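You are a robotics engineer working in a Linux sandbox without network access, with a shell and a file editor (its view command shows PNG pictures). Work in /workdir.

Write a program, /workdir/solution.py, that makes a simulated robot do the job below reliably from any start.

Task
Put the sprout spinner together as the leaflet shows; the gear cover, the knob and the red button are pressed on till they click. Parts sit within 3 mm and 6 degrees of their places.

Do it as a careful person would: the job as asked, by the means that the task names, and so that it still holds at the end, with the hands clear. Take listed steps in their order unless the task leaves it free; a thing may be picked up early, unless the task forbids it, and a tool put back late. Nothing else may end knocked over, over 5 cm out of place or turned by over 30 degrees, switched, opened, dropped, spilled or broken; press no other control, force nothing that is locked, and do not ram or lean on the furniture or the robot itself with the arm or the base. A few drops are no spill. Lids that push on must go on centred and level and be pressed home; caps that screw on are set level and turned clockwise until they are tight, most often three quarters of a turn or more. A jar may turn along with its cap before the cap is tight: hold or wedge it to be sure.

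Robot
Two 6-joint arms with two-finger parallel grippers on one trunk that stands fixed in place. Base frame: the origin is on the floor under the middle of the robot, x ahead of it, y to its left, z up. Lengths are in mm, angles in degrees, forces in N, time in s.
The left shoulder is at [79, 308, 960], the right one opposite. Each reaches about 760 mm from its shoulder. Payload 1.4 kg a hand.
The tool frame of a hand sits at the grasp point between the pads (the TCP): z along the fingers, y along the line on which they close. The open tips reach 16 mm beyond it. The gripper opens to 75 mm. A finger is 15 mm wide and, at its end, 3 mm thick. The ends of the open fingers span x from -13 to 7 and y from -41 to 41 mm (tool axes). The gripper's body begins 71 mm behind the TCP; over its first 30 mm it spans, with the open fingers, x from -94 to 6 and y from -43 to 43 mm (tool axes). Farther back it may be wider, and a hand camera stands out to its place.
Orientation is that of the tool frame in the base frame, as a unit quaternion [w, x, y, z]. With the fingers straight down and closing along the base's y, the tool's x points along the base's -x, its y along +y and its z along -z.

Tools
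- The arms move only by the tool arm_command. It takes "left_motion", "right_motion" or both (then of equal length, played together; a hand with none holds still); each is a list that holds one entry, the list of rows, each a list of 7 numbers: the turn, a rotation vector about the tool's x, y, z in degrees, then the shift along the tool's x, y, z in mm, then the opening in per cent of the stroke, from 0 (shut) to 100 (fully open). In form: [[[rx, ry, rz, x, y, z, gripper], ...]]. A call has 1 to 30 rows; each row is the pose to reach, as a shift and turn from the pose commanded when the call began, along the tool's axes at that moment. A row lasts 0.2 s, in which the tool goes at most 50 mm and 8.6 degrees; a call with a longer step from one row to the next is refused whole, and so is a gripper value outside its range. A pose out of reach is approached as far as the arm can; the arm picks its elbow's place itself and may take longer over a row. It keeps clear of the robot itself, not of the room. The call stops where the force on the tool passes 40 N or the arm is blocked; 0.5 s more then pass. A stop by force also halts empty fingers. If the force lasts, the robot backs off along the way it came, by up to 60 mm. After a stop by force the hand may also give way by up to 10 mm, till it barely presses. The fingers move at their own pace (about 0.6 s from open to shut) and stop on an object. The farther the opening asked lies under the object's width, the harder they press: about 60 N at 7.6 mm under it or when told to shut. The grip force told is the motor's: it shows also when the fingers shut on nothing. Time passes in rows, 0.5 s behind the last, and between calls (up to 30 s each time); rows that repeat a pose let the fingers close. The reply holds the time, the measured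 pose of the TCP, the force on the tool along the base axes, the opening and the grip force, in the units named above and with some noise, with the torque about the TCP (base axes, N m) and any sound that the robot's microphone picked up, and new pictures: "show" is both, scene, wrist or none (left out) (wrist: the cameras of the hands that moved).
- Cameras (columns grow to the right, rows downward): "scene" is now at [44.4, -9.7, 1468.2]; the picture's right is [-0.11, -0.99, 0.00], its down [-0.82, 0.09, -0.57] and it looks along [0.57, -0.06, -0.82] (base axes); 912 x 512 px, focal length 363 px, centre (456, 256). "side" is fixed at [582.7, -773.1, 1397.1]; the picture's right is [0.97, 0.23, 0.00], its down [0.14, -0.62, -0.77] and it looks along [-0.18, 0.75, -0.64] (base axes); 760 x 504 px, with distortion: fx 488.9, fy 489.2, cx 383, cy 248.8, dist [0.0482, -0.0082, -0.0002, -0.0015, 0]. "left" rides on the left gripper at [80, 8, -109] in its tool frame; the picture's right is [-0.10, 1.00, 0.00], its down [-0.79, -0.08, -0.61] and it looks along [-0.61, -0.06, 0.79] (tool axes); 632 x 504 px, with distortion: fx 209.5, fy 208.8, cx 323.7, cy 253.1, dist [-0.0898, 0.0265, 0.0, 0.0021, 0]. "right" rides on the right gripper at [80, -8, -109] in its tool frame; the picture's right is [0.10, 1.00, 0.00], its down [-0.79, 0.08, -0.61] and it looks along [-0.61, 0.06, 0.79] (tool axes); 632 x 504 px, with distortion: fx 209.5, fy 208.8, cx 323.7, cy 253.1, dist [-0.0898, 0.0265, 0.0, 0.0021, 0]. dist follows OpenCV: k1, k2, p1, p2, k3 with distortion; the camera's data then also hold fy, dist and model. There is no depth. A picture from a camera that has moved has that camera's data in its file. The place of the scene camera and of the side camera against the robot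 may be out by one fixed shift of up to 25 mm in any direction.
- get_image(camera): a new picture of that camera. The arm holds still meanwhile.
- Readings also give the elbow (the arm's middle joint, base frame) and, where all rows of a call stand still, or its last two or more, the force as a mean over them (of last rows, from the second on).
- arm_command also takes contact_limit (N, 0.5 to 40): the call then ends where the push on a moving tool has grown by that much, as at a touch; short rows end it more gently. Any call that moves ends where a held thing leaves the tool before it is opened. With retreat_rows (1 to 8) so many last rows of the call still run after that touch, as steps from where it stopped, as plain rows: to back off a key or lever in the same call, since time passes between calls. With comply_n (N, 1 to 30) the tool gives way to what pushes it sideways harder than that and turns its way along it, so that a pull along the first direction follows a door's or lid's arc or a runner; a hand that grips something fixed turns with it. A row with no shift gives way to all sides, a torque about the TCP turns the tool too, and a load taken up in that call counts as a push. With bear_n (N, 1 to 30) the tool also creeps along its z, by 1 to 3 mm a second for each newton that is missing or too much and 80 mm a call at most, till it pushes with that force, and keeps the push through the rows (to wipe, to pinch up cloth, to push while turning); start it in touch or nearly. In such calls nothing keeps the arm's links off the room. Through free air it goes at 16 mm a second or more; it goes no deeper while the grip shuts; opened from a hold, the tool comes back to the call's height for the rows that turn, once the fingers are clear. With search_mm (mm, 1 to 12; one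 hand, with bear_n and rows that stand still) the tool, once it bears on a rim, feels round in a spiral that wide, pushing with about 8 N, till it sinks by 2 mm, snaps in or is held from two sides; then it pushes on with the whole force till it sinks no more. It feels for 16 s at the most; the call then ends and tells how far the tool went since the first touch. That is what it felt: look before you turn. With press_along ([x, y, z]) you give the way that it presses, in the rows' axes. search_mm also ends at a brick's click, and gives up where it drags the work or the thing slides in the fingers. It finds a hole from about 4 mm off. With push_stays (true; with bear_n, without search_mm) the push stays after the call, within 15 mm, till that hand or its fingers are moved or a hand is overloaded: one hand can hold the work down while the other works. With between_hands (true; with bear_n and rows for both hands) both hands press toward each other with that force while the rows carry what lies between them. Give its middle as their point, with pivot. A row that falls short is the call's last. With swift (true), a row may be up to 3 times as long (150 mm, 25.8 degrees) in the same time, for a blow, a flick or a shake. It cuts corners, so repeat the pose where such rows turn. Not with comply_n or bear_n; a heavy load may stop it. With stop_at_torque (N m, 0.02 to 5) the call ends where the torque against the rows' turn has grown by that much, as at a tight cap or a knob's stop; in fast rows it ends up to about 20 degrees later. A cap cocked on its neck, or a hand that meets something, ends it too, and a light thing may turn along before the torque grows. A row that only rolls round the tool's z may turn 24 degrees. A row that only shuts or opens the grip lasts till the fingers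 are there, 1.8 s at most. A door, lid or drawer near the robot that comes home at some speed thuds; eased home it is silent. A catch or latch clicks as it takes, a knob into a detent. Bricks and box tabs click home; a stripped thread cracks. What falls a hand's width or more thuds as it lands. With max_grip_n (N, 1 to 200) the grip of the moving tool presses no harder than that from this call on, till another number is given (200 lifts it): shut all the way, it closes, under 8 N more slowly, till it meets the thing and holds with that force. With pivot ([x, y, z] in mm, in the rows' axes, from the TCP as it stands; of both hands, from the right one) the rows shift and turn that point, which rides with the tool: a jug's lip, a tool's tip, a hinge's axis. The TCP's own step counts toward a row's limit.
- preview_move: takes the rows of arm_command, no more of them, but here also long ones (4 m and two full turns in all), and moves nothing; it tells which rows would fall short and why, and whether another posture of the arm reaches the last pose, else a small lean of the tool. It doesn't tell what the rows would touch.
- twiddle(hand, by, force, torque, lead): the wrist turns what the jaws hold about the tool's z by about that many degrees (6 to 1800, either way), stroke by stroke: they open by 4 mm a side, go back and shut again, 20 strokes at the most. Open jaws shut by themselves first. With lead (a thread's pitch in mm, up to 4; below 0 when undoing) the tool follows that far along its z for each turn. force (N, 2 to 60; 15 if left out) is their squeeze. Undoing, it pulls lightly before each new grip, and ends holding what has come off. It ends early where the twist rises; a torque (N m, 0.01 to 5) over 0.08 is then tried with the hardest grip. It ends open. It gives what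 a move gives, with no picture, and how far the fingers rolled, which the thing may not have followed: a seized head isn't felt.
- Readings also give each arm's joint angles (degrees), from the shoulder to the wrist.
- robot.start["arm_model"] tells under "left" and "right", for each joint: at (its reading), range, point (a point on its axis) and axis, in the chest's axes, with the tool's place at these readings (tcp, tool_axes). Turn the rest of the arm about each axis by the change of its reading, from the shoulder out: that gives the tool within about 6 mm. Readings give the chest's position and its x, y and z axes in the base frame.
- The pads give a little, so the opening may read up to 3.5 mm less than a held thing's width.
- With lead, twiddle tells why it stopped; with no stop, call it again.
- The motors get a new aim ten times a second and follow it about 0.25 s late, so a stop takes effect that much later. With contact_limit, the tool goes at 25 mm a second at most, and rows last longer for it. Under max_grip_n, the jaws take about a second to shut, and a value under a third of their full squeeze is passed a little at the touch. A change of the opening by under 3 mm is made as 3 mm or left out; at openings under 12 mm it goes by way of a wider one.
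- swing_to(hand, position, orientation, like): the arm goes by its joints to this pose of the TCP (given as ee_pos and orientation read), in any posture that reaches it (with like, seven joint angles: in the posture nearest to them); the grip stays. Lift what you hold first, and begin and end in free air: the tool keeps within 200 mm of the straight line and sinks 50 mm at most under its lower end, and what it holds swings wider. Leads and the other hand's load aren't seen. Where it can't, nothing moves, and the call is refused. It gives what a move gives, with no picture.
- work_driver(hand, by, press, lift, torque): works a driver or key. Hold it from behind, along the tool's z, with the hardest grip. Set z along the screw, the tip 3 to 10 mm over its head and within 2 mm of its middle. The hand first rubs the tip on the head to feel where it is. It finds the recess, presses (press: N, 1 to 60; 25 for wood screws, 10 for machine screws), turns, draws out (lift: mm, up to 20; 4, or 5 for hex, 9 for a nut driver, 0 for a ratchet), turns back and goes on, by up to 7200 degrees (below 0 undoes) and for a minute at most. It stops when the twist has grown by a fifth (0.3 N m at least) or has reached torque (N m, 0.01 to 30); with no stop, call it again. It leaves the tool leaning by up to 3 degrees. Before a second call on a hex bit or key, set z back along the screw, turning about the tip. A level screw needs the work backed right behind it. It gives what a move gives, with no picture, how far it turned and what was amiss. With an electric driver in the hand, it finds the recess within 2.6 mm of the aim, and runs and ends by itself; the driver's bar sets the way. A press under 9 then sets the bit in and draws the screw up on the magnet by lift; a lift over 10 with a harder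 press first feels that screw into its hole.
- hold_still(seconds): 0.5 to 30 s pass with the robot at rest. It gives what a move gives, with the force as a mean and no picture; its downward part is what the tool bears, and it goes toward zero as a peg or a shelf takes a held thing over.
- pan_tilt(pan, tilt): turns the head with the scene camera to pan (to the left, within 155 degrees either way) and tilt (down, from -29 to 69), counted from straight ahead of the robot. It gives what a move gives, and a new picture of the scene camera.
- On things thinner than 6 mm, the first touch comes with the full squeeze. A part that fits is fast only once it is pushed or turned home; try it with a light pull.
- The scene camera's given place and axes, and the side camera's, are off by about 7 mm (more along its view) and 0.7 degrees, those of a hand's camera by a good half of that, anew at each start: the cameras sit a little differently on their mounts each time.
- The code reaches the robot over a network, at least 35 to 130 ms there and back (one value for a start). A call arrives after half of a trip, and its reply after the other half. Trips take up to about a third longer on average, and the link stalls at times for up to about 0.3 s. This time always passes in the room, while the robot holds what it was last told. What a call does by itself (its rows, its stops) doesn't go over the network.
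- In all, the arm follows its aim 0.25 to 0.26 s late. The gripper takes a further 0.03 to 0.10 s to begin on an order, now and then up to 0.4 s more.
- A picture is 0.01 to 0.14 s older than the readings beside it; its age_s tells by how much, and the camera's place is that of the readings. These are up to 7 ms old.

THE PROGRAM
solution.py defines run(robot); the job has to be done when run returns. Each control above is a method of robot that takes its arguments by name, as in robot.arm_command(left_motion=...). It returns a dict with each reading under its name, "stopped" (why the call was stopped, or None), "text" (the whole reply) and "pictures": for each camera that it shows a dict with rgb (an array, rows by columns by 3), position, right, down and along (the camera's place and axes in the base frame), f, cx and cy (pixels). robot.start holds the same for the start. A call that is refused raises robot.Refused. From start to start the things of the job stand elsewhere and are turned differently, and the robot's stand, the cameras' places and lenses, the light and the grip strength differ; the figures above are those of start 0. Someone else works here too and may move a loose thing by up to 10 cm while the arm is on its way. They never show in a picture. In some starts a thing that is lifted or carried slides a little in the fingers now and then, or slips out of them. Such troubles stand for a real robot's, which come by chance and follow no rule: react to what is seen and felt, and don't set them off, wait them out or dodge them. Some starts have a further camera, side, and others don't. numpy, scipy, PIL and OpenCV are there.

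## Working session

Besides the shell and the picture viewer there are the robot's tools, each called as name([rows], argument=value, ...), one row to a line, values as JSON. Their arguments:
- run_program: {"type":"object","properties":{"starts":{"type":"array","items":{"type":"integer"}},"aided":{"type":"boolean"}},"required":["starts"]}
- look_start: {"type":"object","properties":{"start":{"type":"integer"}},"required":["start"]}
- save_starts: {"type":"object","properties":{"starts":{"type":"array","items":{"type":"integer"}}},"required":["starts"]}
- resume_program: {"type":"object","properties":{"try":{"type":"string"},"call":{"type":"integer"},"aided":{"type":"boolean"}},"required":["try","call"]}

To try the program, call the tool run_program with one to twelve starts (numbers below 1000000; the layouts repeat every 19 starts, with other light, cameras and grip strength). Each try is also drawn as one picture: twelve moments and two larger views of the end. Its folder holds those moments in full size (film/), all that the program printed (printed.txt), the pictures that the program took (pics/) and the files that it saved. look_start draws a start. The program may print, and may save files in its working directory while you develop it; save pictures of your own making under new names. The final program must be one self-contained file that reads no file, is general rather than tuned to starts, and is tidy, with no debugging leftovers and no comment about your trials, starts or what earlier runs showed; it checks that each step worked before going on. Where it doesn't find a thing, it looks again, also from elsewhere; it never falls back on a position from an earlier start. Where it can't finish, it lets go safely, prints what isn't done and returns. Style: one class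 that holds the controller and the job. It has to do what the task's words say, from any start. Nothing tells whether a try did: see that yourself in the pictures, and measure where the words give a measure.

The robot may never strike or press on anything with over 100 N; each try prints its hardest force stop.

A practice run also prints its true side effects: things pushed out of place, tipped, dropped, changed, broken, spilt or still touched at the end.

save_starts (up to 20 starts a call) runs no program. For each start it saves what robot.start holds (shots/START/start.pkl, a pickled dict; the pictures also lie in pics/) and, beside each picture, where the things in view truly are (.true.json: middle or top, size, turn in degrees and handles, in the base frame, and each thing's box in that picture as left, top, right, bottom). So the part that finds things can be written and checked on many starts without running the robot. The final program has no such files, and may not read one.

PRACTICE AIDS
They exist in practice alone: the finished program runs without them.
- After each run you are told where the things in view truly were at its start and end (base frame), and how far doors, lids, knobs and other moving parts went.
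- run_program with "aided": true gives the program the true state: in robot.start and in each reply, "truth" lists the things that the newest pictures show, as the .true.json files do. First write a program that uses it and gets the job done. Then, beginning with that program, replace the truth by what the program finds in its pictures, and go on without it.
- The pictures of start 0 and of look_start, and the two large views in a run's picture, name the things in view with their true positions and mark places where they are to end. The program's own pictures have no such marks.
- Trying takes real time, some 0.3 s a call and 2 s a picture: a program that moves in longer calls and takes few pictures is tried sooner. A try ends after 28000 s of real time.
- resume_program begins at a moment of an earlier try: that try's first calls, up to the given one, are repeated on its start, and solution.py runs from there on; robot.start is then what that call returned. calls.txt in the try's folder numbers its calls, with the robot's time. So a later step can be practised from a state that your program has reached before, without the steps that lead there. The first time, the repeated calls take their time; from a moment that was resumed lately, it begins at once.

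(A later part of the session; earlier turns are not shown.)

```bash
cd /workdir && cat src/i_job*
```

```text
    # ------------------------------------------------------------ finding the parts

    def get_ready(self):
        """Calibrates cameras and arms on the board, and notes where everything lies."""
        self.add("board", None, shift(520, 0, 750), doubt(90, 50, 0.01, 7))
        for side in SIDES:
            self.park(side, show="wrist")
            self.calibrate_mount(side)
            self.grip(side, 45, show="wrist")
            self.calibrate_mount(side)
            self.arms[side].opening = 75
        for pan, tilt in ((0, 56), (0, 66), (20, 50), (-20, 50)):
            self.command(self.robot.pan_tilt, pan=pan, tilt=tilt)
            self.add("scene camera", None, make_view(self.reply["pictures"]["scene"]).told, doubt(16, 16, 0.8, 0.8))
            scene = self.shoot("scene")
            if self.find_board(scene):
                break
        else:
            raise Mishap("the board is not in sight")
        places = {}
        for name in sorted(self.parts, key=lambda name: -self.parts[name].spot[0]):
            place = self.spot(scene, name)
            if place is not None:
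                places[name] = place
                self.add(name, "board", shift(*place - self.parts[name].centre), doubt(6, 6, 5, 5))
                self.known.add(name)
        for side, sign in SIDES.items():
            views, board = [], self.at("board")
            for x, y, z, yaw, pitch in ((-170, 330, 200, -5, 10), (-120, 260, 140, 20, 14), (-110, 110, 150, -30, 12)):
                self.travel(side, aimed(apply(board, (x, sign * y, z)), sign * yaw, pitch), show="wrist")
                views.append(self.shoot(side))
                self.find_board(views[-1])
            for name, place in places.items():
                if (place[1] > 0) == (sign > 0) and self.parts[name].radius > 30:
                    self.identify(views, name, place)
            self.park(side)
        return True

    def side_for(self, point):
        """The nearest empty hand."""
        return list(self.arms)[(self.arm_distances(point) + [1e3 * bool(arm.held) for arm in self.arms.values()]).argmin()]

    def clear_other(self, side):
        self.park(next(other for other in SIDES if other != side))

    def view_from(self, side, *where, but=()):
        self.clear_other(side)
        self.travel(side, self.viewpoint(side, *where), 75, show="wrist")
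        view = self.look(side, but)
        self.watch(view, but)
        return view

    def view_twice(self, name, point, but):
        """Views of a part at a point in the board's frame, from two sides."""
        where = apply(self.at("board"), point)
        side = self.side_for(where)
        return [self.view_from(side, where, self.parts[name].radius, swing * SIDES[side], 42, 135, but=but) for swing in (30, -30)]

    def examine(self, name, point):
        least = 0.1 if name in ("small gear", "large gear", "crank") else 0.28
        return self.identify(self.view_twice(name, point, (name,)), name, point, least)

    def read_square(self, name):
        """Looks closely from two sides at how a part's square is turned."""
        (height, slant), side, views = SQUARES[name], self.side_for(self.at(name)[:3, 3]), []
        for swing in (-22, 22):
            views.append(self.view_from(side, apply(self.at(name), height * UP), 12, swing * SIDES[side], slant, but=(name,)))
            self.track(views[-1], name)
        self.turn_by(views, name, self.parts[name].square)

    def overview(self, camera):
        if camera == "scene":
            for side in SIDES:
                self.park(side)
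            return self.shoot(camera)
        self.clear_other(camera)
        sign = SIDES[camera]
        self.travel(camera, aimed(apply(self.at("board"), (-60, 230 * sign, 230)), -25 * sign, 0), show="wrist")
        return self.look(camera)

    def find(self, name):
        """Finds a loose part where it was last seen, or else anywhere on the table or on another part."""
        part, tried = self.parts[name], []
        if name in self.known:
            if self.examine(name, apply(self.at(name, "board"), part.centre)):
                return
            self.known.discard(name)
        for camera in ("scene", "scene", *SIDES, "scene", *SIDES):
            view = self.overview(camera)
            place = self.spot(view, name, tried)
            if place is not None:
                tried.append(place)
                sight = place + np.outer(np.arange(210, 20, -3), unit(self.at(view.frame, "board")[:3, 3] - place))
                higher = sight[self.distances(apply(self.at("board"), sight)) < min(part.centre[2], 10)][:1]
                if any(self.examine(name, point) for point in [*higher[:part.tint != "white"], place]):
                    return
        raise Mishap(f"the {name} is not to be seen")

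    def find_stack(self):
        """Finds the bowl again with all that it holds, by the topmost wide part and by the lugs."""
        stack = ["bowl", *self.placed]
        top = [name for name in stack if self.parts[name].radius > 55][-1]
        was, tried = self.at("bowl", "board"), []
        for camera in (None, "scene", *SIDES):
            place = apply(self.at(top, "board"), self.parts[top].centre)
            if camera:
                view = self.overview(camera)
                self.known -= set(stack)
                place = self.spot(view, top, tried, self.at(top, "board")[2, 3])
                self.known |= set(stack)
                if place is None:
                    continue
                tried.append(place)
            self.add("bowl", "board", pose(was, (*place[:2], was[2, 3])), doubt(6, 0.3, 0.2, 3))
            views = self.view_twice(top, place, stack)
            if all([self.track(view, top) for view in views]):
                self.turn_by(views, "bowl", self.parts["bowl"].key)
                self.loosen("bowl", doubt(1, 0, 0, 2))
                self.stack_lost = not all([self.see_stack(view) for view in views])
                if not self.stack_lost:
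                    return
        self.add("bowl", "board", was, doubt(2, 0.3, 0.2, 2))
        raise Mishap("the bowl is not to be seen")

    # ------------------------------------------------------------ handling a part

    def see_load(self, side, view):
        """Tracks the held part, which may have slid or turned between the pads; hidden or in shade, its width has to tell."""
        arm, tool = self.arms[side], self.at(side)
        name, pad = arm.held, apply(tool, PAD)
        axes = carry(self.at(name)[:3, 3] - pad) @ twice(tool)
        swing = 8 if self.parts[name].symmetry or self.parts[name].radius > 20 else 1
        slip = axes @ np.diag([3, 0.6, 3, 2 * DEG, swing * DEG, 2 * DEG]) ** 2 @ axes.T
        if arm.width < arm.gripped / 2 - 1:
            return False
        fit = self.match(view, name)
        unchanged = abs(arm.width - arm.gripped) < 1 and (not fit or fit.cover > 0.4 and self.parts[name].tint != "white")
        if not fit and unchanged:
            return True
        if not fit or not fit.good or fit.quality < 0.6 * arm.quality:
            camera, down = self.at(view.frame), tool[:3, 1] * tool[2, 1] - UP
            fits = [self.match(view, name, twice(camera).T @ slip @ twice(camera),
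                               inv(camera) @ pose(rot(tool[:3, 1] * turn * DEG), pad + slide * down) @ shift(*-pad) @ self.at(name))
                    for turn in (range(-45, 46, 15) if swing > 1 else [0]) for slide in (0, 7, 14, 21)]
            best = max((fit for fit in fits if fit and fit.good), key=lambda fit: fit.quality, default=None)
            if best and best.surprise > 16 and best.quality > 1.3 * (fit.quality if fit else 0) + 0.06:
                self.add(name, side, self.at(view.frame, side) @ best.T, twice(tool).T @ slip @ twice(tool))
        fit = self.track(view, name, slip)
        arm.quality = fit.quality if fit else arm.quality
        return bool(fit) or unchanged

    def check_load(self, side, view):
        if not self.see_load(side, view):
            raise Mishap(f"the {self.arms[side].held} is not in the hand as it should be")

    def approach(self, side, goal, opening=None, but=()):
        """Travels to a pose among the parts and gives the view from there, checking that nothing large has been moved."""
        self.watch(self.shoot("scene"), but)
        self.travel(side, goal, opening, show="both")
        self.watch(self.shoot("scene"), but)
        view = self.look(side, but)
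        self.watch(view, but)
        return view

    def take(self, name, plan):
        side, hold, arm = plan.side, plan.hold, self.arms[plan.side]
        arm.tried.setdefault(name, []).append(self.at(name) @ hold["tool"])
        self.clear_other(side)
        view = self.approach(side, raised(self.at(name) @ hold["tool"], 26), hold["opening"], but=(name,))
        if not self.track(view, name, doubt(4, 0.3, 1, 4)):
            raise Mishap(f"the {name} is no longer where it was")
        self.settle(side, raised(self.at(name) @ hold["tool"], 15), PAD, 0.8)
        if not self.track(self.shoot(side), name):
            raise Mishap(f"the {name} is no longer where it was")
        goal = self.at(name) @ hold["tool"]
        if self.miss(side, raised(goal, 15), PAD) > 1.5:
            self.settle(side, raised(goal, 15), PAD, 0.8)
        if self.descend(side, self.at(side)[2, 3] - goal[2, 3], 3) > 3:
            self.lift(side, 25, 4)
            raise Mishap(f"the fingers met something on their way to the {name}")
        self.attach(name, side)
        self.grip(side, 0, show="wrist")
        arm.held, arm.hold, arm.gripped = name, hold, arm.width
        if not max(hold["width"] - 4.5, 0.2) < arm.width < hold["width"] + 3:
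            self.let_go(side)
            raise Mishap(f"the fingers did not close on the {name}")
        self.loosen(name, np.diag([0.5, 2, 0.3, 1.5 * DEG, 1 * DEG, 2 * DEG]) ** 2)
        axes = twice(hold["tool"])
        self.assume(side, name, hold["tool"], axes @ np.diag([1e3, 0.4, 1e3, 3 * DEG, 1e3, 1e3]) ** 2 @ axes.T)
        fit = self.track(self.shoot(side), name)
        arm.quality = fit.quality if fit else 0.0
        self.lift(side, 18, 5, show="wrist")
        self.loosen(name, doubt(0.15, 0.15, 0.7, 0.7))
        self.check_load(side, self.shoot(side))

    def tool_for(self, side, T, height):
        """The tool pose at which the held part is this high over T, provided that its grip lets it get down to T."""
        arm = self.arms[side]
        tool = T @ self.at(side, arm.held)
        if slack(arm, self.joints(side, tool)) < -1.4 or self.room(side, tool[None], arm.width, load=False)[0] < -3:
            raise Mishap(f"the {arm.held} cannot get to its place in this grip")
        return raised(tool, height)

    def let_go(self, side, spare=9):
        """Eases off, opens the fingers a little and takes them up and away."""
        arm = self.arms[side]
        self.ease(side)
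        name, arm.held = arm.held, None
        self.attach(name, "board")
        self.grip(side, np.clip(arm.width + spare, 14, 75))
        self.lift(side, 28, 6)

    def set_down(self, side, goal):
        """Puts the held part on the board."""
        name = self.arms[side].held
        seen = self.see_load(side, self.approach(side, self.tool_for(side, goal, 30)))
        if seen:
            self.settle(side, self.tool_for(side, goal, 12), PAD, 2.0)
        self.descend(side, self.at(name)[2, 3] - goal[2, 3] + (0.5 if seen else 10), 2.5, 7)
        self.let_go(side, 10 if goal[2, 2] > 0.99 else 16)
        self.loosen(name, doubt(1.5, 1.5, 3, 3))
        self.rest(name)

    def move(self, name, plan):
        if plan is None:
            raise Mishap(f"no way to take the {name}")
        self.take(name, plan)
        self.set_down(plan.side, plan.goal)

    def put_back(self, side, anyhow=False):
        """Leaves the held part on the board, or else right under the hand, and notes where it may have fallen."""
        arm = self.arms[side]
        name, hold = arm.held, np.array([arm.hold])
        hold["tool"] = self.at(side, name)
        if arm.width > arm.gripped / 2 - 1:
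            plan = None if anyhow else self.plan_lying(side, name, hold)
            if plan:
                return self.set_down(side, plan.goal)
            self.regain(side)
            self.descend(side, self.at(name, "board")[2, 3] + 30, 4, 8)
        self.let_go(side, 16)
        T = self.at(name)
        fall = next(d for d in range(0, 900, 3) if self.distances(apply(raised(T, -d), self.parts[name].cloud), (name,)).min() < 1)
        self.add(name, "board", inv(self.at("board")) @ raised(T, -fall), doubt(5, 5, 5, 5))

    def recover(self):
        """After a mishap, finds whatever large has been moved, and frees the hands."""
        for attempt in range(7):
            try:
                if self.stack_lost:
                    self.stack_lost = False
                    self.find_stack()
                if attempt < 3:
                    for name in sorted(set(self.moved) - self.known):
                        self.find(name)
                    self.watch(self.shoot("scene"))
                for side, arm in self.arms.items():
                    if arm.held in self.clicked:
                        self.let_go(side)
                    elif arm.held:
                        self.put_back(side, anyhow=attempt > 3)
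                return
            except Mishap as mishap:
                print(mishap)

    def persist(self, tries, step, *arguments):
        """Repeats a step till it gives True."""
        for _ in range(tries):
            try:
                if step(*arguments):
                    return True
            except Mishap as mishap:
                print(mishap)
                self.recover()
        return False

    # ------------------------------------------------------------ fitting a part

    def see_stack(self, view):
        """Tracks what is already put together, as far as it shows; False where it isn't in its place."""
        fits = [self.track(view, name) for name in ["lid"] * ("lid" in self.placed) + ["bowl"]]
        if not any(fit and fit.quality > 0.2 for fit in fits):
            return False
        for name in self.placed:
            if name != "lid" and HIDDEN_BY.get(name) not in self.placed:
                self.track(view, name, doubt(0.4, 0.4, 4, 10) if name == "crank" else None)
        return True

    def see_both(self, side):
        view = self.look(side, but=("bowl",))
        self.stack_lost = not self.see_stack(view)
        if self.stack_lost:
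            raise Mishap("the bowl is no longer where it was")
        self.check_load(side, view)

    def height(self, name):
        """How high a part is over its seat."""
        return (self.at(name, SEATS[name].on) - SEATS[name].T)[2, 3]

    def sits(self, name, height=2.0):
        T = inv(SEATS[name].T) @ self.at(name, SEATS[name].on)
        lean = angle(T[:3, 2], UP) - 60 / self.parts[name].radius - SEATS[name].droop
        return T[2, 3] < height and norm(T[:3, 3]) < height + 3 and lean < height

    def press_home(self, side, name):
        """Presses ever harder on a part till it clicks."""
        for force in (9, 15, 21, 24.5):
            if name not in self.clicked:
                self.press(side, force)
        return name in self.clicked

    def note_seated(self, name):
        place = SEATS[name]
        sag = shift(7) @ pose(rot([0, place.droop * DEG, 0])) @ shift(-7)
        self.add(name, place.on, place.T @ pose(rz(heading(self.at(name, place.on)[:, 0]))) @ sag,
                 doubt(0.3, 0.3, 0.3 + place.droop / 4, 2))

    def work_in(self, side, attempt):
        """Lowers the lined-up part, then twists, shoves and presses till it is home; False where it stays out."""
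        name = self.arms[side].held
        place = SEATS[name]

        def twist():
            degrees = place.twist * (1 + min(attempt, 1))
            self.swivel(side, self.at(name)[:3, 3], degrees * np.sin(np.linspace(0, 2 * np.pi, 12 + int(0.75 * degrees))))

        def stir():
            self.stir(side, (self.at(place.on) @ place.T - self.at(name))[:3, 3], 2.5 + attempt / 2)

        def is_down(height):
            self.sink(side)
            self.loosen("bowl", doubt(0.5, 0.01, 0.01, 0.4))
            self.loosen(name, doubt(0.2, 0.2, 1, 1))
            self.see_both(side)
            return self.sits(name, height)

        self.glide(side, -(self.height(name) - max(place.entry - 4, 0)) * UP, 1.5)
        down = is_down(1.5)
        for step in [twist] * bool(place.twist) + [lambda: self.press(side, 6), stir] + [twist] * bool(place.twist):
            if not down:
                step()
                down = name in self.clicked or is_down(place.down)
        return self.press_home(side, name) if down and place.click else down

    def point_crank(self, side):
        """Turns the crank, by its hub or its knob, till it points at the button's post as in the leaflet."""
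        held, axis = self.arms[side].held, self.at("large gear")[:3, 3]
        self.ease(side)
        if held == "crank":
            off = wrap(180 - heading(self.at("crank", "lid")[:, 0]))
            ends = [0, off + np.copysign(SHAFT_PLAY, off), off - np.copysign(SHAFT_PLAY, off), off]
            self.swivel(side, axis, np.concatenate([np.linspace(a, b, 6 + int(abs(b - a) / 2)) for a, b in zip(ends, ends[1:])]))
            return
        for attempt in range(4):
            off = wrap(180 - heading((self.at("knob", "lid") - SEATS["large gear"].T)[:3, 3]))
            if abs(off) < 2.5 or attempt == 3:
                break
            self.swivel(side, axis, np.linspace(0, off, 6 + int(abs(off) / 2)))
        crank = self.nodes["crank"]
        crank.value = pose(rz(180 - off - heading(self.at("crank", "lid")[:, 0]))) @ crank.value

    def insert(self, side, planned):
        """Lines the held part up over its seat, works it in and leaves it there."""
        arm = self.arms[side]
        name, place = arm.held, SEATS[arm.held]

        def above(height):
            seat = max((T for T, _ in self.seats(name)), key=lambda T: T[:3, 0] @ planned[:3, 0])
            return self.tool_for(side, seat, height)

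        self.travel(side, above(place.entry + 22), show="wrist")
        for attempt in range(3):
            self.see_both(side)
            for _ in range(3):
                point = self.at(name, side)[:3, 3]
                self.settle(side, above(place.entry + 4), point, 0.35)
                self.see_both(side)
                if self.miss(side, above(0), point) < 0.6:
                    break
            if self.work_in(side, attempt):
                break
            self.lift(side, place.entry + 10 - self.height(name), 3)
            self.regain(side)
        else:
            self.jammed = side
            raise Mishap(f"the {name} does not go onto its seat")
        if name in ("crank", "knob"):
            self.point_crank(side)
        self.let_go(side)
        self.note_seated(name)

    def check_seated(self, side, name):
        if name in self.clicked:
            return True
        point = apply(self.at(name), self.parts[name].centre)
        view = self.view_from(side, point, max(self.parts[name].radius, 35), 0, 45, but=("bowl",))
        self.see_stack(view)
        return self.track(view, name, doubt(2, 4, 4, 4)) and self.sits(name)

    # ------------------------------------------------------------ the steps

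    def bring_bowl(self, shifted):
        """Works toward a place for the bowl where both arms reach it from above; True once it stands there."""
        self.find("bowl")
        now, awkward = self.arm_distances(self.at("bowl")[:3, 3]).max(), self.cover_cost(self.at("bowl")) > 6
        light = [name for name in sorted(self.known) if self.parts[name].radius < 60 and shifted.count(name) < 2]
        spots, margin = self.free_spots("bowl", 58, without=light)
        apart = {name: norm(apply(self.at(name), self.parts[name].hull)[:, :2] - spots[:, None, :2]).min(1) for name in light}
        reach, from_edge = self.arm_distances(spots).max(0), apply(inv(self.at("board")), spots)[:, 0] + BOARD[0]
        best = (np.maximum(reach - 490, 0) ** 2 / 400 + np.interp(from_edge, (58, 70, 115), (2.5, 1, 0)) + 1e3 * (margin < 8)
                + sum(2 * (distance < 100) for distance in apart.values())).argmin()
        if now < max(532, reach[best] + 15) and not awkward or margin[best] < 8:
            return True
        bowls = np.array([pose(rz(spin), spots[best]) for spin in range(0, 360, 15)])
        goals = list(zip(bowls, 2 * self.cover_cost(bowls)))
        in_the_way = [name for name in light if apart[name][best] < 100]
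        plan = None if in_the_way else self.plan("bowl", goals)
        if plan:
            in_the_way = [name for name in light if apart[name][best] < 150 and self.boxed_in(name, plan.goal)]
        for name in in_the_way:
            shifted.append(name)
            self.find(name)
            self.move(name, self.plan_detour(name, [], avoid=spots[best]))
        if not in_the_way:
            self.move("bowl", plan or self.plan_detour("bowl", goals))
        return False

    def fit(self, name):
        """Puts a part on its seat, or first down on the board where the grip has to change; True once it sits."""
        if name not in self.clicked:
            self.find(name)
        if name in self.clicked or not SEATS[name].click and self.sits(name):
            self.note_seated(name)
            return True
        if name in TURNED_AS and norm(self.at(name, "bowl")[:2, 3]) > 110:
            self.read_square(TURNED_AS[name])
        if name in SQUARES:
            self.read_square(name)
        goals = self.seats(name)
        plan = self.plan(name, goals)
        askew = plan is None or angle((plan.goal @ plan.hold["tool"])[:3, 2], -UP) > 62
        if askew or plan.cost > 9:
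            detour = self.plan_detour(name, goals)
            if plan is None or detour and (askew or detour.cost + 4 < plan.cost):
                self.move(name, detour)
                return False
        self.take(name, plan)
        self.insert(plan.side, plan.goal)
        if not self.check_seated(plan.side, name):
            raise Mishap(f"the {name} does not seem to sit right")
        return True

    def withdraw(self):
        for side, arm in self.arms.items():
            if arm.held:
                self.let_go(side)
            self.park(side)
        return True

    def run(self):
        if self.persist(3, self.get_ready):
            self.persist(12, self.bring_bowl, [])
            if "bowl" in self.known:
                self.assemble()
        self.persist(3, self.withdraw)
        for name in list(SEATS)[len(self.placed):]:
            print(f"not done: the {name} is not on its seat")

    def assemble(self):
        """Fits part after part; where one won't go on and the one before has come off, that one comes first again."""
        tried = []
        while len(self.placed) < len(SEATS):
            name, self.jammed = list(SEATS)[len(self.placed)], None
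            tried.append(name)
            if tried.count(name) > 12:
                return
            if self.persist(1, self.fit, name):
                self.placed.append(name)
            elif self.jammed and self.placed and not self.persist(2, self.check_seated, self.jammed, self.placed[-1]):
                self.placed.pop()


def run(robot):
    Assembler(robot).run()
```

```bash
cd /workdir; ls runs | tail; ls runs/031* | head -40
```

```text
031_start113
031_start114
031_start115
031_start116
031_start117
031_start118
031_start119
031_start120
031_start121
031_start122
runs/031_start113:
calls.txt
film
film.png
pics
printed.txt
solution.py

runs/031_start114:
calls.txt
film
film.png
pics
printed.txt
solution.py

runs/031_start115:
calls.txt
film
film.png
pics
printed.txt
solution.py

runs/031_start116:
calls.txt
film
film.png
pics
printed.txt
solution.py

runs/031_start117:
calls.txt
film
film.png
pics
printed.txt
solution.py
```

```bash
cd /workdir && cat src/b_parts.py src/f_motion.py
```

```text
# ---------------------------------------------------------------- the parts (origin: the middle of the foot)

WHITE, TABLE, WOOD, BLACK = (185, 185, 183), (170, 170, 165), (155, 118, 78), (30, 30, 30)
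COLOURS = {"white": WHITE, "green": (85, 135, 25), "yellow": (170, 122, 15), "red": (160, 16, 14), "grey": (60, 62, 68)}
BOARD = np.array([150.0, 400.0, 16.0])
RING = lathe([(5.6, 0), (13.8, 0), (13.8, 15.6), (5.6, 15.6)], at=(-85, -130))
PAD = np.array([0.5, 0, 10])
HOLD = [("tool", float, (4, 4)), ("width", float), ("opening", float), ("cost", float), ("firm", bool)]
SMALL_PITCH, LARGE_PITCH = 360 / 10, 360 / 22
SHAFT_PLAY = 4.8


def grips(face, width, gaps, spins, across=(1, 0, 0), x=0.0, cost=0.0, spare=14.0, firm=True):
    """Tool poses that pinch a part from every side along an upright line, the tips a gap short of the face's far end."""
    y = unit(across)
    line, found = unit(UP - y * y[2]), []
    for side, pitch, short in product((-1, 1), range(0, 360, 10), gaps):
        z = rot(y * pitch * DEG) @ -line
        R, from_above = np.c_[np.cross(side * y, z), side * y, z], z @ line < 1e-6
        lowest = 6 * abs(z @ line) + 6.5 * abs(R[:, 0] @ line)
        pad = x * np.eye(3)[0] + line * (face[0] + short + lowest if from_above else face[1] - short - lowest)
        found += [(pose(rz(spin)) @ pose(R, pad - R @ PAD), width, min(width + spare, 75.0), cost + (short - gaps[0]) / 4, firm)
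                  for spin in spins]
    return found


def make_part(solids, tint, cell, holds, spot, key=None, square=None, clear=(), symmetry=None, shading=0.45, lies=(0,)):
    """spot: radius, height and length of its patch of colour; key, square: solids that tell its turn, and the turns to try;
    lies: the tilts at which it rests."""
    shape = make_shape(solids, COLOURS[tint], cell, shading=shading)
    cloud = edge_points([*solids, *clear], 2.5)[0]
    filled = np.argwhere(shape.grid)
    centre = (shape.low + shape.high) / 2
    key, square = (mark and (make_shape(solids, COLOURS[tint], cell, mark[0]), mark[1]) for mark in (key, square))
    return Record(shape=shape, tint=tint, holds=np.array(holds, HOLD), spot=spot, symmetry=symmetry, centre=centre, cloud=cloud,
                  radius=norm(cloud - centre).max(), hull=cloud[ConvexHull(cloud).vertices], key=key, square=square, lies=lies,
                  inner=shape.low + cell * filled[np.random.RandomState(0).randint(len(filled), size=2500)],
                  field=make_field([*solids, *clear], 1.5 if cell > 0.55 else 1.0))


def make_parts():
    half, whole = range(0, 180, 15), range(0, 360, 15)
    lugs = [solid for s in (-1, 1) for solid in (box(s * 74.4, s * 97, -12, 12, 72.3, 75.8),
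                                                 rod(2.9, 75.8, 86.8, (s * 86.3, 0), bevel=1.3))]
    ears = [solid for s in (-1, 1) for solid in (box(s * 74, s * 86.4, -7.1, 7.1, 0, 4), rod(10, 0, 4, (s * 86.4, 0)),
                                                 rod(3.4, 0, 4, (s * 86.4, 0), cut=True))]
    posts = [rod(3.75, 4, 14.2, (32, 0), bevel=0.7), rod(3.8, 4, 11.2, (-46.7, 0), bevel=0.7),
             *[box(-12, 43.7, s * 29.8, s * 32.4, 4, 8.1) for s in (-1, 1)]]
    socket = cube(8.9, 9, 19, cut=True)
    small_teeth, small_shaft = cog(10, 7.75, 11.8, 3.6, 1.1, 12.7, 20.9, 1), peg((5.6, 0), (8, 1.3), (8, 7.4))
    large_teeth, large_shaft = cog(22, 19.4, 23.85, 3.2, 0.7, 0, 8, 1.2, LARGE_PITCH / 2), peg((10, 19.6), (10, 28.5), (8, 30))
    cover_hole = [rod(7.7, 12, 16, (10, 0), cut=True), rod(8, 13.2, 14.71, (10, 0), cut=True)]
    return {
        "bowl": make_part(
            [rod(64, 0, 2.7), rod(14, 2.7, 6.8), rod(5, 6.8, 18, bevel=1.5), *lugs], "white", 0.8,
            grips((52, 76), 3, (2, 9), whole, across=(1, 0, -0.145), x=62.5, spare=20), (62, 3),
            key=(lugs, range(-90, 90, 4)), clear=[lathe([(61, 3), (64, 0), (75, 76), (72, 76)])], symmetry=180),
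        "basket": make_part(
            [lathe([(5.3, 0), (50.2, 0), (62.6, 54.3), (59.4, 54.3), (47.3, 4), (9.1, 4), (9.1, 13), (5.3, 13)])], "green", 0.8,
            grips((3.9, 12.9), 18, (2, 3.2), half)
            + grips((36, 55.7), 3, (2, 8), whole, across=(1, 0, -0.232), x=48.4, cost=4, spare=20, firm=False), (62, 35, 26)),
        "plate": make_part(
            [lathe([(0, 0), (58.5, 0), (58.5, 6), (63, 6), (63, 9), (11, 9), (11, 19), (0, 19)]), socket],
            "grey", 0.6, grips((9, 19), 22, (2.2, 3.5), half), (60, 8),
            square=([socket], range(-45, 45, 3)), symmetry=90),
        "lid": make_part(
            [lathe([(7, 0), (75.5, 0), (75.5, 15), (72.4, 15), (72.4, 4), (7, 4)]), *ears, *posts], "white", 0.5,
            grips((4, 15), 3, (2.2,), whole, x=74, spare=16), (73, 8),
            key=(ears + posts, range(-180, 180, 4)), symmetry=360),
        "small gear": make_part(
            [*small_teeth, rod(5.9, 7.4, 12.7), small_shaft], "yellow", 0.25,
            grips((12.7, 21), 22.8, (0.9,), range(18, 180, 36)) + grips((12.7, 21), 23.8, (0.9,), range(0, 180, 36), cost=2),
            (11, 16), key=(small_teeth, range(-18, 18, 4)), square=([small_shaft], SMALL_PITCH * np.arange(-2, 3)), symmetry=180),
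        "large gear": make_part(
            [*large_teeth, rod(6.9, 7.6, 19.6), large_shaft, rod(4, 0, 11, cut=True)], "yellow", 0.3,
            grips((7.6, 19.6), 14, (2.2, 4), half) + grips((-3, 11), 47.5, (1,), half, cost=4, firm=False), (22, 8),
            key=(large_teeth, range(-8, 8, 2)), square=([large_shaft], LARGE_PITCH * np.arange(-5, 6)), symmetry=180),
        "gear cover": make_part(
            [*slab(39.9, 28.9, 5.8, 0, 13.2), box(-39.9, 39.9, -28.8, 28.8, 13.2, 14.7), box(-36, 36, -25, 25, 0, 13.2, cut=True),
             *cover_hole], "green", 0.4,
            grips((0, 15), 58, (7,), (90,), spare=17)
            + [hold for x in (-24, 24) for hold in grips((0, 15), 58, (4,), (0,), (0, 1, 0), x, 5, 17, firm=False)], (30, 12, 22),
            key=(cover_hole, (0, 180)), symmetry=360, shading=0.08),
        "crank": make_part(
            [rod(12, 0, 11.1), box(0, 44, -6.8, 6.8, 5.1, 11), rod(10, 5.1, 11, (44, 0)),
             rod(3.9, 0, 23, (44, 0), bevel=1.1), cube(10.9, 0, 11.1, cut=True)], "grey", 0.3,
            grips((0, 11), 24, (2.2, 4), range(45, 136, 15))
            + grips((0, 11), 13.6, (2.2, 4), (0,), across=(0, 1, 0), x=22, cost=1)
            + grips((0, 14), 66, (1,), (0,), x=21, cost=4, firm=False), (10, 9, 44), symmetry=360, lies=(0, 90, 119)),
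        "knob": make_part(
            [lathe([(4, 0), (8.5, 0), (11, 12.2), (11.5, 21.4), (7.2, 26), (0, 26), (0, 12), (4, 12)])], "green", 0.3,
            grips((6, 26), 23, (4, 8), half), (11, 14), shading=0.08),
        "button": make_part(
            [lathe([(4, 0), (10, 0), (10, 12.5), (6, 14.4), (0, 15), (0, 9), (4, 9)])], "red", 0.3,
            grips((0, 15), 20, (2.5, 4.5), half), (9, 8), shading=0.08),
    }


def seat(on, at, entry, down, twist=0, click=False, droop=0):
    """Where a part belongs on another, how high over that it first meets it and last catches, and how far to twist it."""
    return Record(on=on, T=shift(*at), entry=entry, down=down, twist=twist, click=click, droop=droop)


LARGE = {"bowl", "basket", "plate", "lid", "gear cover"}
SQUARES = {"plate": (19, 30), "small gear": (8, 60), "large gear": (27, 55)}
TURNED_AS = {"lid": "plate", "crank": "large gear"}
HIDDEN_BY = {"basket": "lid", "plate": "lid", "small gear": "gear cover", "large gear": "crank"}
SEATS = {
    "basket": seat("bowl", (0, 0, 7), 11, 5),
    "plate": seat("bowl", (0, 0, 55), 6, 2.7),
    "lid": seat("bowl", (0, 0, 76), 11, 5),
    "small gear": seat("lid", (0, 0, -8.4), 7, 3.2, twist=24),
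    "large gear": seat("lid", (32, 0, 4), 10, 4.5, twist=10),
    "gear cover": seat("lid", (22, 0, 4.4), 17, 2.5, click=True),
    "crank": seat("large gear", (0, 0, 19.6), 10.4, 4.7, twist=14, droop=7),
    "knob": seat("crank", (44, 0, 11), 12, 5, click=True),
    "button": seat("lid", (-46.7, 0, 4), 7.2, 3.2, click=True),
}


# ---------------------------------------------------------------- the hand (tool frame)

FINGER = [(16, -6, 3), (8, -11, 4), (0, -18, 5), (-14, -30, 7.6), (-37, -50, 17), (-60, -70, 28)]
SIGHT = np.linspace((12, 0, -8, 3), (80, 0, -109, 3), 20)


def finger_shape(side):
    """A finger as it hides things, from its rows of height, front edge and thickness."""
    rows = [[(x, side * y, z + 1.5) for x in (front - 1.5, 8.5) for y in (-0.8, thick + 1.5)] for z, front, thick in FINGER]
    return Record(corners=np.vstack(rows), **vars(make_shape([hull(a + b) for a, b in zip(rows, rows[1:])], BLACK, 0.8)))


def hand_cloud(*openings):
    """Points on the hand and wrist, each with the room that it needs, while the fingers go between these openings."""
    heights, fronts, thicks = np.array(FINGER[::-1], float).T
    points = []
    for z in (16, 13.5, 11, 8, 5, 1.5, -2, -6, -10, -15, -20, -26, -32, -39, -46, -53, -60):
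        front, thick, room = np.interp(z, heights, fronts), np.interp(z, heights, thicks), np.clip((4 - z) / 16, 0, 4)
        faces = [opening / 2 + 0.3 for opening in openings] + [max(openings) / 2 + thick]
        points += [(x, side * y, z, room) for x in np.linspace(front, 7, 5) for y in faces for side in (-1, 1)]
    points += [(x, y, z, 7) for x in np.linspace(-94, 6, 7) for y in np.linspace(-43, 43, 6) for z in (-68, -100)]
    points += [(-44 + 42 * np.cos(t), 42 * np.sin(t), z, 10) for t in np.arange(10) * np.pi / 5 for z in (-130, -165, -200)]
    points += [(x, 0, -124, 14) for x in (10, 28, 46, 64)] + [(88, y, -120, 25) for y in (-8, 8)]
    return np.array(points)


def sift(part, holds):
    """Those grips on a part in which the hand stays clear of the part itself, and nothing stops the fingers early."""
    clouds = {width: hand_cloud(width) for width in {*holds["opening"], *np.maximum(holds["width"], 12) + 4}}

    def clear(hold):
        wide, narrow = clouds[hold["opening"]], clouds[max(hold["width"], 12) + 4]
        return ((value_at(part.field, apply(hold["tool"], wide[:, :3])) - wide[:, 3]).min() > 0.9
                and value_at(part.field, apply(hold["tool"], narrow[:, :3])).min() > 0)

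    return holds[np.array([clear(hold) for hold in holds], bool)]


def pinches(part, tools):
    """Makeshift grips with the tool turned in these ways, wherever two opposite faces of the part fit between the pads."""
    found = []
    for tool in tools:
        X = apply(inv(tool), part.inner)
        for x, depth in product(np.unique(np.round(X[:, 0] / 5) * 5), (4, 7, 10, 14)):
            strip = X[abs(X[:, 0] - x) < 6]
            tip = strip[:, 2].min() + depth
            held = strip[strip[:, 2] < tip]
            low, high = held[:, 1].min(), held[:, 1].max()
            touches = np.array([held[abs(held[:, 1] - y) < 0.8].mean(0) for y in (low, high)])[:, ::2]
            skew, lever = norm(touches[1] - touches[0]) / (high - low + 1), norm(touches.mean(0) - X.mean(0)[::2])
            if skew < 0.25 and 4 < high - low < 62 and (touches[:, 1] < tip - 1.5).all() and (abs(touches[:, 0] - x) < 4).all():
                found.append((tool @ shift(x - PAD[0], (low + high) / 2, tip - 16), round(high - low), round(high - low) + 10,
                              4 + 10 * skew + lever / 8 + 8 / (tip - touches[:, 1].max()), False))
    return sift(part, np.array(found, HOLD))


def finger_edges(opening):
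    """The fingers' outline as the hand's own camera sees it against a wall, each line with the finger on its right."""
    tip, knee, root = (6.1, 2.86, 13.46), (6.3, 7.59, -13.76), (6.6, 19.2, -42)
    rear, front, far = (5, 0.3, 14), (-7.7, -0.05, 11.5), (-50.25, 2.44, -36.9)
    P, tangent = [], []
    for a, b, n in ((knee, tip, 16), (root, knee, 16), (front, far, 16), (rear, front, 3), (tip, rear, 2)):
        for side in (-1, 1):
            u, v = (np.add([a, b], (0, opening / 2, 0)) * (1, side, 1))[::-side]
            P.append(u + np.outer(np.linspace(0.12, 0.88, n), v - u))
            tangent += [unit(v - u)] * n
    return Record(P=np.vstack(P), tangent=np.array(tangent), filters=np.full((len(tangent), 3), -0.2),
                  trust=np.full(len(tangent), 2.0))

    # ------------------------------------------------------------ moving

    def told_pose(self, side):
        w, x, y, z = self.reply[side + "_orientation"]
        return pose(Rotation.from_quat([x, y, z, w]).as_matrix(), self.reply[side + "_ee_pos"])

    def listen(self, reply):
        """A click comes from the part in the hand, if that is one that clicks."""
        if any(sound in str(reply.get("heard")) for sound in ("snap", "click")):
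            self.clicked |= {arm.held for arm in self.arms.values() if arm.held in SEATS and SEATS[arm.held].click}

    def read(self, reply):
        self.reply = reply
        self.listen(reply)
        for side, arm in self.arms.items():
            q = solve_arm(arm, self.told_pose(side))
            self.forget(side, np.maximum(abs(q - arm.q) - 0.08 * DEG, 0))
            arm.q, arm.width, arm.force = q, reply[side + "_gripper_width"], np.array(reply[side + "_wrist_force"])

    def command(self, control, **arguments):
        try:
            self.read(control(**arguments))
        except self.robot.Refused as refusal:
            raise Mishap(f"a move was refused: {refusal}") from None

    def play(self, side, aims, **options):
        """Sends rows of aims for the joints; a stop is a mishap."""
        arm = self.arms[side]
        path = np.vstack([arm.aim, aims])
        aims = np.vstack([np.linspace(a, b, 2 + int(n))[1:] for a, b, n in zip(path, path[1:], efforts(arm, path, 45))])
        for first in range(0, len(aims), 30):
            some = aims[first:first + 30]
            rows = [[*rotvec(T) / DEG, *T[:3, 3], arm.opening / 0.75]
                    for T in inv(tool_poses(arm, arm.aim)) @ tool_poses(arm, some)]
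            last = options if first + 30 >= len(aims) else {}
            self.command(self.robot.arm_command, **{side + "_motion": [np.round(rows, 4).tolist()]}, **last)
            arm.aim = some[-1]
            if self.reply["stopped"] or "out of reach" in self.reply["text"]:
                arm.aim, arm.unsure = arm.q, True
                if "left the tool" in str(self.reply["stopped"]):
                    arm.gripped = np.inf
                raise Mishap(f"the {side} arm was stopped: {self.reply['stopped'] or 'out of reach'}")

    def line(self, side, start, goal):
        """Joint readings along the straight way between two tool poses."""
        way = gap(goal, start)
        return self.joints(side, np.array([nudge(start, way * share) for share in np.linspace(0, 1, 12)]))

    def within_limits(self, side, q):
        arm = self.arms[side]
        return np.clip(q, arm.low - 1.5 * DEG, arm.high + 1.5 * DEG)

    def glide(self, side, way, pace, **options):
        """Shifts the aim straight along a short way, so that joints that need not move stay as they are."""
        arm, start = self.arms[side], self.tools(side, self.arms[side].aim - self.arms[side].lag)
        path = self.within_limits(side, self.line(side, start, nudge(start, np.r_[way, 0, 0, 0])) + arm.lag)
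        rows = paced(arm, path, pace)
        self.play(side, np.vstack([rows, rows[-1]]), **options)

    def grip(self, side, opening, **options):
        arm = self.arms[side]
        arm.opening = opening
        self.play(side, np.array([arm.aim] * 4), **options)

    def route(self, side, goal, *openings):
        """Three legs of joint readings that lead up, over whatever stands in the way, and down to the goal."""
        arm, best = self.arms[side], None
        start = self.tools(side, arm.aim - arm.lag)
        for height in min(start[2, 3], goal[2, 3]) + np.arange(0, 300, 15):
            up, down = (self.within_limits(side, self.line(side, T, raised(T, max(height - T[2, 3], 0)))) for T in (start, goal))
            over = np.linspace(up[-1], down[-1], 30)
            bent = [leg[1:][slack(arm, leg[1:]) < -1.4] for leg in (up, down)]
            room = self.room(side, self.tools(side, np.vstack([over, *bent])), *openings, without=["table ends"]).min()
            if best is None or room > best[0] + 1:
                best = room, (up, over, down[::-1])
            if room > 13:
                break
        if best[0] < 3:
            raise Mishap(f"no free way for the {side} hand")
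        return best[1]

    def check_free(self, side):
        """A push on a hand that should be in free air is a mishap, which may have shifted the bowl."""
        arm = self.arms[side]
        if arm.force[2] > 4 and self.at(side, "board")[2, 3] < 250 or norm(arm.force) > 14:
            arm.unsure, self.stack_lost = True, bool(self.placed)
            raise Mishap(f"the {side} hand has met something")

    def travel(self, side, goal, opening=None, **options):
        """Takes the tool to a pose. The fingers go to a new opening only once they are up and clear of things."""
        arm = self.arms[side]
        self.regain(side)
        legs = self.route(side, goal, arm.width, opening or arm.width)
        up, over, down = (paced(arm, self.within_limits(side, leg + arm.lag), pace) if abs(leg[-1] - leg[0]).max() > 1e-4
                          else leg[:0] for leg, pace in zip(legs, (15, 25 if arm.held else 35, 15)))
        if opening and opening != arm.opening:
            if len(up):
                self.play(side, up)
            arm.opening, up = opening, up[:0]
        rows = np.vstack([arm.aim, up, over, down])
        self.play(side, np.vstack([rows, rows[-1], rows[-1]]), **options)
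        self.check_free(side)
        if norm(self.tools(side, arm.aim - arm.lag)[:3, 3] - self.at(side)[:3, 3]) > 10:
            arm.lag = arm.aim - arm.q
        arm.unsure = abs(arm.aim - arm.q).max() > 3.5 * DEG
        self.regain(side)

    def park(self, side, **options):
        goal = aimed((400, 370 * SIDES[side], 1120), 10 * SIDES[side], 62)
        if options or norm(gap(goal, self.at(side))[:3]) > 40:
            self.travel(side, goal, **options)

    def miss(self, side, goal, point):
        """How far a point that rides with the tool is beside its goal, with a share for the tool's turn."""
        now = self.at(side)
        return max(norm((apply(goal, point) - apply(now, point))[:2]), norm(gap(goal, now)[3:]) / DEG / 2.5)

    def settle(self, side, goal, point, tolerance):
        """Brings the tool exactly to the goal: the sticky joints always come from the same side, and their lag is learnt."""
        arm, target = self.arms[side], self.joints(side, goal)
        away = self.joints(side, raised(goal, 8)) - target
        away += np.array([0.6, 0, np.copysign(0.6, away[2]), 0, 1.0, 1.5]) * DEG
        shares = np.array([0.5, 1, 1, 0.7, 0.4, 0.2, 0.08, 0, 0])[:, None]
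        for attempt in range(6):
            aim = target + arm.lag
            aims = aim + shares * away
            aims[0] = (arm.aim + aims[1]) / 2
            self.play(side, self.within_limits(side, aims))
            self.forget(side, abs(away))
            self.check_free(side)
            arm.lag = np.clip(arm.lag + (target - arm.q) * (0.6 if attempt else 0.9), -4 * DEG, 4 * DEG)
            if self.miss(side, goal, point) < tolerance * (1 + attempt / 5):
                break
        arm.lag = arm.aim - arm.q

    def overdrive(self, side):
        """How far the aim lies below the tool, beyond its usual lag."""
        arm = self.arms[side]
        return self.at(side)[2, 3] - self.tools(side, arm.aim - arm.lag)[2, 3]

    def descend(self, side, depth, pace, step=20):
        """Goes straight down by depth, or till something holds the tool up; gives what is left of the way."""
        level = self.at(side)[2, 3] - depth
        for _ in range(6 + int(depth / step)):
            self.glide(side, -min(depth + 0.8, step) * UP, pace if depth > 4 else 1.5)
            depth = self.at(side)[2, 3] - level
            if depth < 0.3 or self.overdrive(side) > (6 if self.arms[side].force[2] > 1.5 else 10):
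                break
        return depth

    def lift(self, side, height, pace, **options):
        """Eases off any push and goes straight up by about this height."""
        level = self.at(side)[2, 3] + height
        for _ in range(4):
            self.glide(side, max(level - self.at(side)[2, 3] + self.overdrive(side) + 3, 5) * UP, pace, **options)
            if self.at(side)[2, 3] > level - 4:
                break

    def sink(self, side):
        """Lowers the tool as long as it follows, and leaves it lightly pressed."""
        for _ in range(9):
            if self.overdrive(side) > 7:
                break
            self.glide(side, -np.clip(9 - self.overdrive(side), 3, 5) * UP, 1.5)

    def ease(self, side):
        """Takes back a downward push till the hand barely bears on anything."""
        arm = self.arms[side]
        for _ in range(5):
            if self.overdrive(side) > 4 or arm.unsure and arm.force[2] > 3:
                self.glide(side, max(self.overdrive(side) - 2.5, 3) * UP, 2)

    def swivel(self, side, axis, spins):
        """Turns the tool through these degrees about the upright through a point, as far as there is room."""
        arm = self.arms[side]
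        turned = shift(*axis) @ turns(2, spins * DEG) @ shift(*-axis)
        q = self.joints(side, turned @ self.tools(side, arm.aim - arm.lag))
        room = self.room(side, turned @ self.at(side), arm.width, load=False)
        bad = spins[(slack(arm, q) < 0) | (room < min(room[0] - 0.5, 1))]
        q = q[(spins < bad[bad > 0].min(initial=99)) & (spins > bad[bad < 0].max(initial=-99))]
        self.play(side, np.vstack([q, q[-1]]) + arm.lag)

    def push(self, side, forces):
        """Adds these forces, one a row, to what the hand bears on, by bending its springy joints just so far."""
        arm = self.arms[side]
        extra = forces @ joint_axes(arm, arm.q)[1][:3] / STIFFNESS
        self.play(side, self.within_limits(side, arm.aim + np.vstack([extra, np.zeros((2, 6))])))

    def press(self, side, force):
        """Presses straight down on what the hand already touches, and eases off again."""
        self.push(side, np.outer(np.r_[np.linspace(0.1, 1, 10), 1, 1, 1, np.linspace(0.8, 0.2, 4)], -force * UP))

    def stir(self, side, toward, force):
        """Shoves a part that rests on a rim toward its seat, and then round in circles."""
        t = heading(toward) * DEG + np.r_[np.zeros(6), np.linspace(0, 4 * np.pi, 20)]
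        size = force * np.r_[np.linspace(0.3, 1, 5), 1, np.linspace(0.6, 1, 20)]
        self.push(side, np.c_[size * np.cos(t), size * np.sin(t), 0 * t])

    def regain(self, side):
        """Gives the arm a known aim again where it has lost it, in free air."""
        arm, T = self.arms[side], self.told_pose(side)
        if arm.unsure:
            x, y, z, w = Rotation.from_matrix(T[:3, :3]).as_quat()
            aim = arm.q
            self.command(self.robot.swing_to, hand=side, position=T[:3, 3].tolist(), orientation=[w, x, y, z],
                         like=self.reply[side + "_joint angles"])
            arm.aim, arm.unsure, arm.lag = aim, False, np.zeros(6)
```

```bash
cd /workdir && ls runs | tr '\n' ' '; echo; for d in runs/017* runs/018*; do echo == $d; grep -i -n "crank" $d/printed.txt | tail -25 | cut -c1-260; done
```

```text
002_start2 003_start2 004_start2 005_start18 006_start2 006_start4 006_start7 007_start2 007_start7 008_start0 008_start1 008_start10 008_start11 008_start2 008_start3 008_start4 008_start5 008_start6 008_start7 008_start8 008_start9 009_start12 009_start15 009_start17 009_start18 009_start2 009_start8 010_start2 010_start7 011_start7 012_start7 013_start1 013_start10 013_start14 013_start4 013_start5 013_start7 014_start1 014_start10 014_start4 014_start5 014_start7 015_start10 015_start14 015_start19 015_start21 015_start27 015_start4 015_start5 015_start7 016_start5 017_start5 018_start5 019_start13 019_start16 019_start20 019_start22 019_start23 019_start25 019_start28 019_start31 019_start36 019_start37 019_start38 019_start46 020_start31 021_start24 021_start26 021_start29 021_start30 021_start32 021_start33 021_start34 021_start40 021_start44 021_start55 021_start56 021_start65 022_start57 022_start60 022_start62 022_start63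 022_start66 022_start67 022_start68 022_start69 022_start70 022_start72 022_start74 022_start75 023_start76 023_start77 023_start78 023_start79 023_start80 023_start83 023_start84 023_start88 023_start90 023_start92 023_start93 023_start94 024_start84 024_start88 024_start96 024_start98 025_start100 025_start101 025_start102 025_start104 025_start105 025_start106 025_start108 025_start110 025_start112 025_start95 025_start97 025_start99 026_start1 026_start14 026_start16 026_start18 026_start2 026_start3 026_start5 026_start7 026_start9 027_start0 027_start10 027_start11 027_start13 027_start15 027_start17 027_start4 027_start6 027_start8 028_start4 029_start6 030_start15 031_start113 031_start114 031_start115 031_start116 031_start117 031_start118 031_start119 031_start120 031_start121 031_start122 
== runs/017_start5
== runs/018_start5
```

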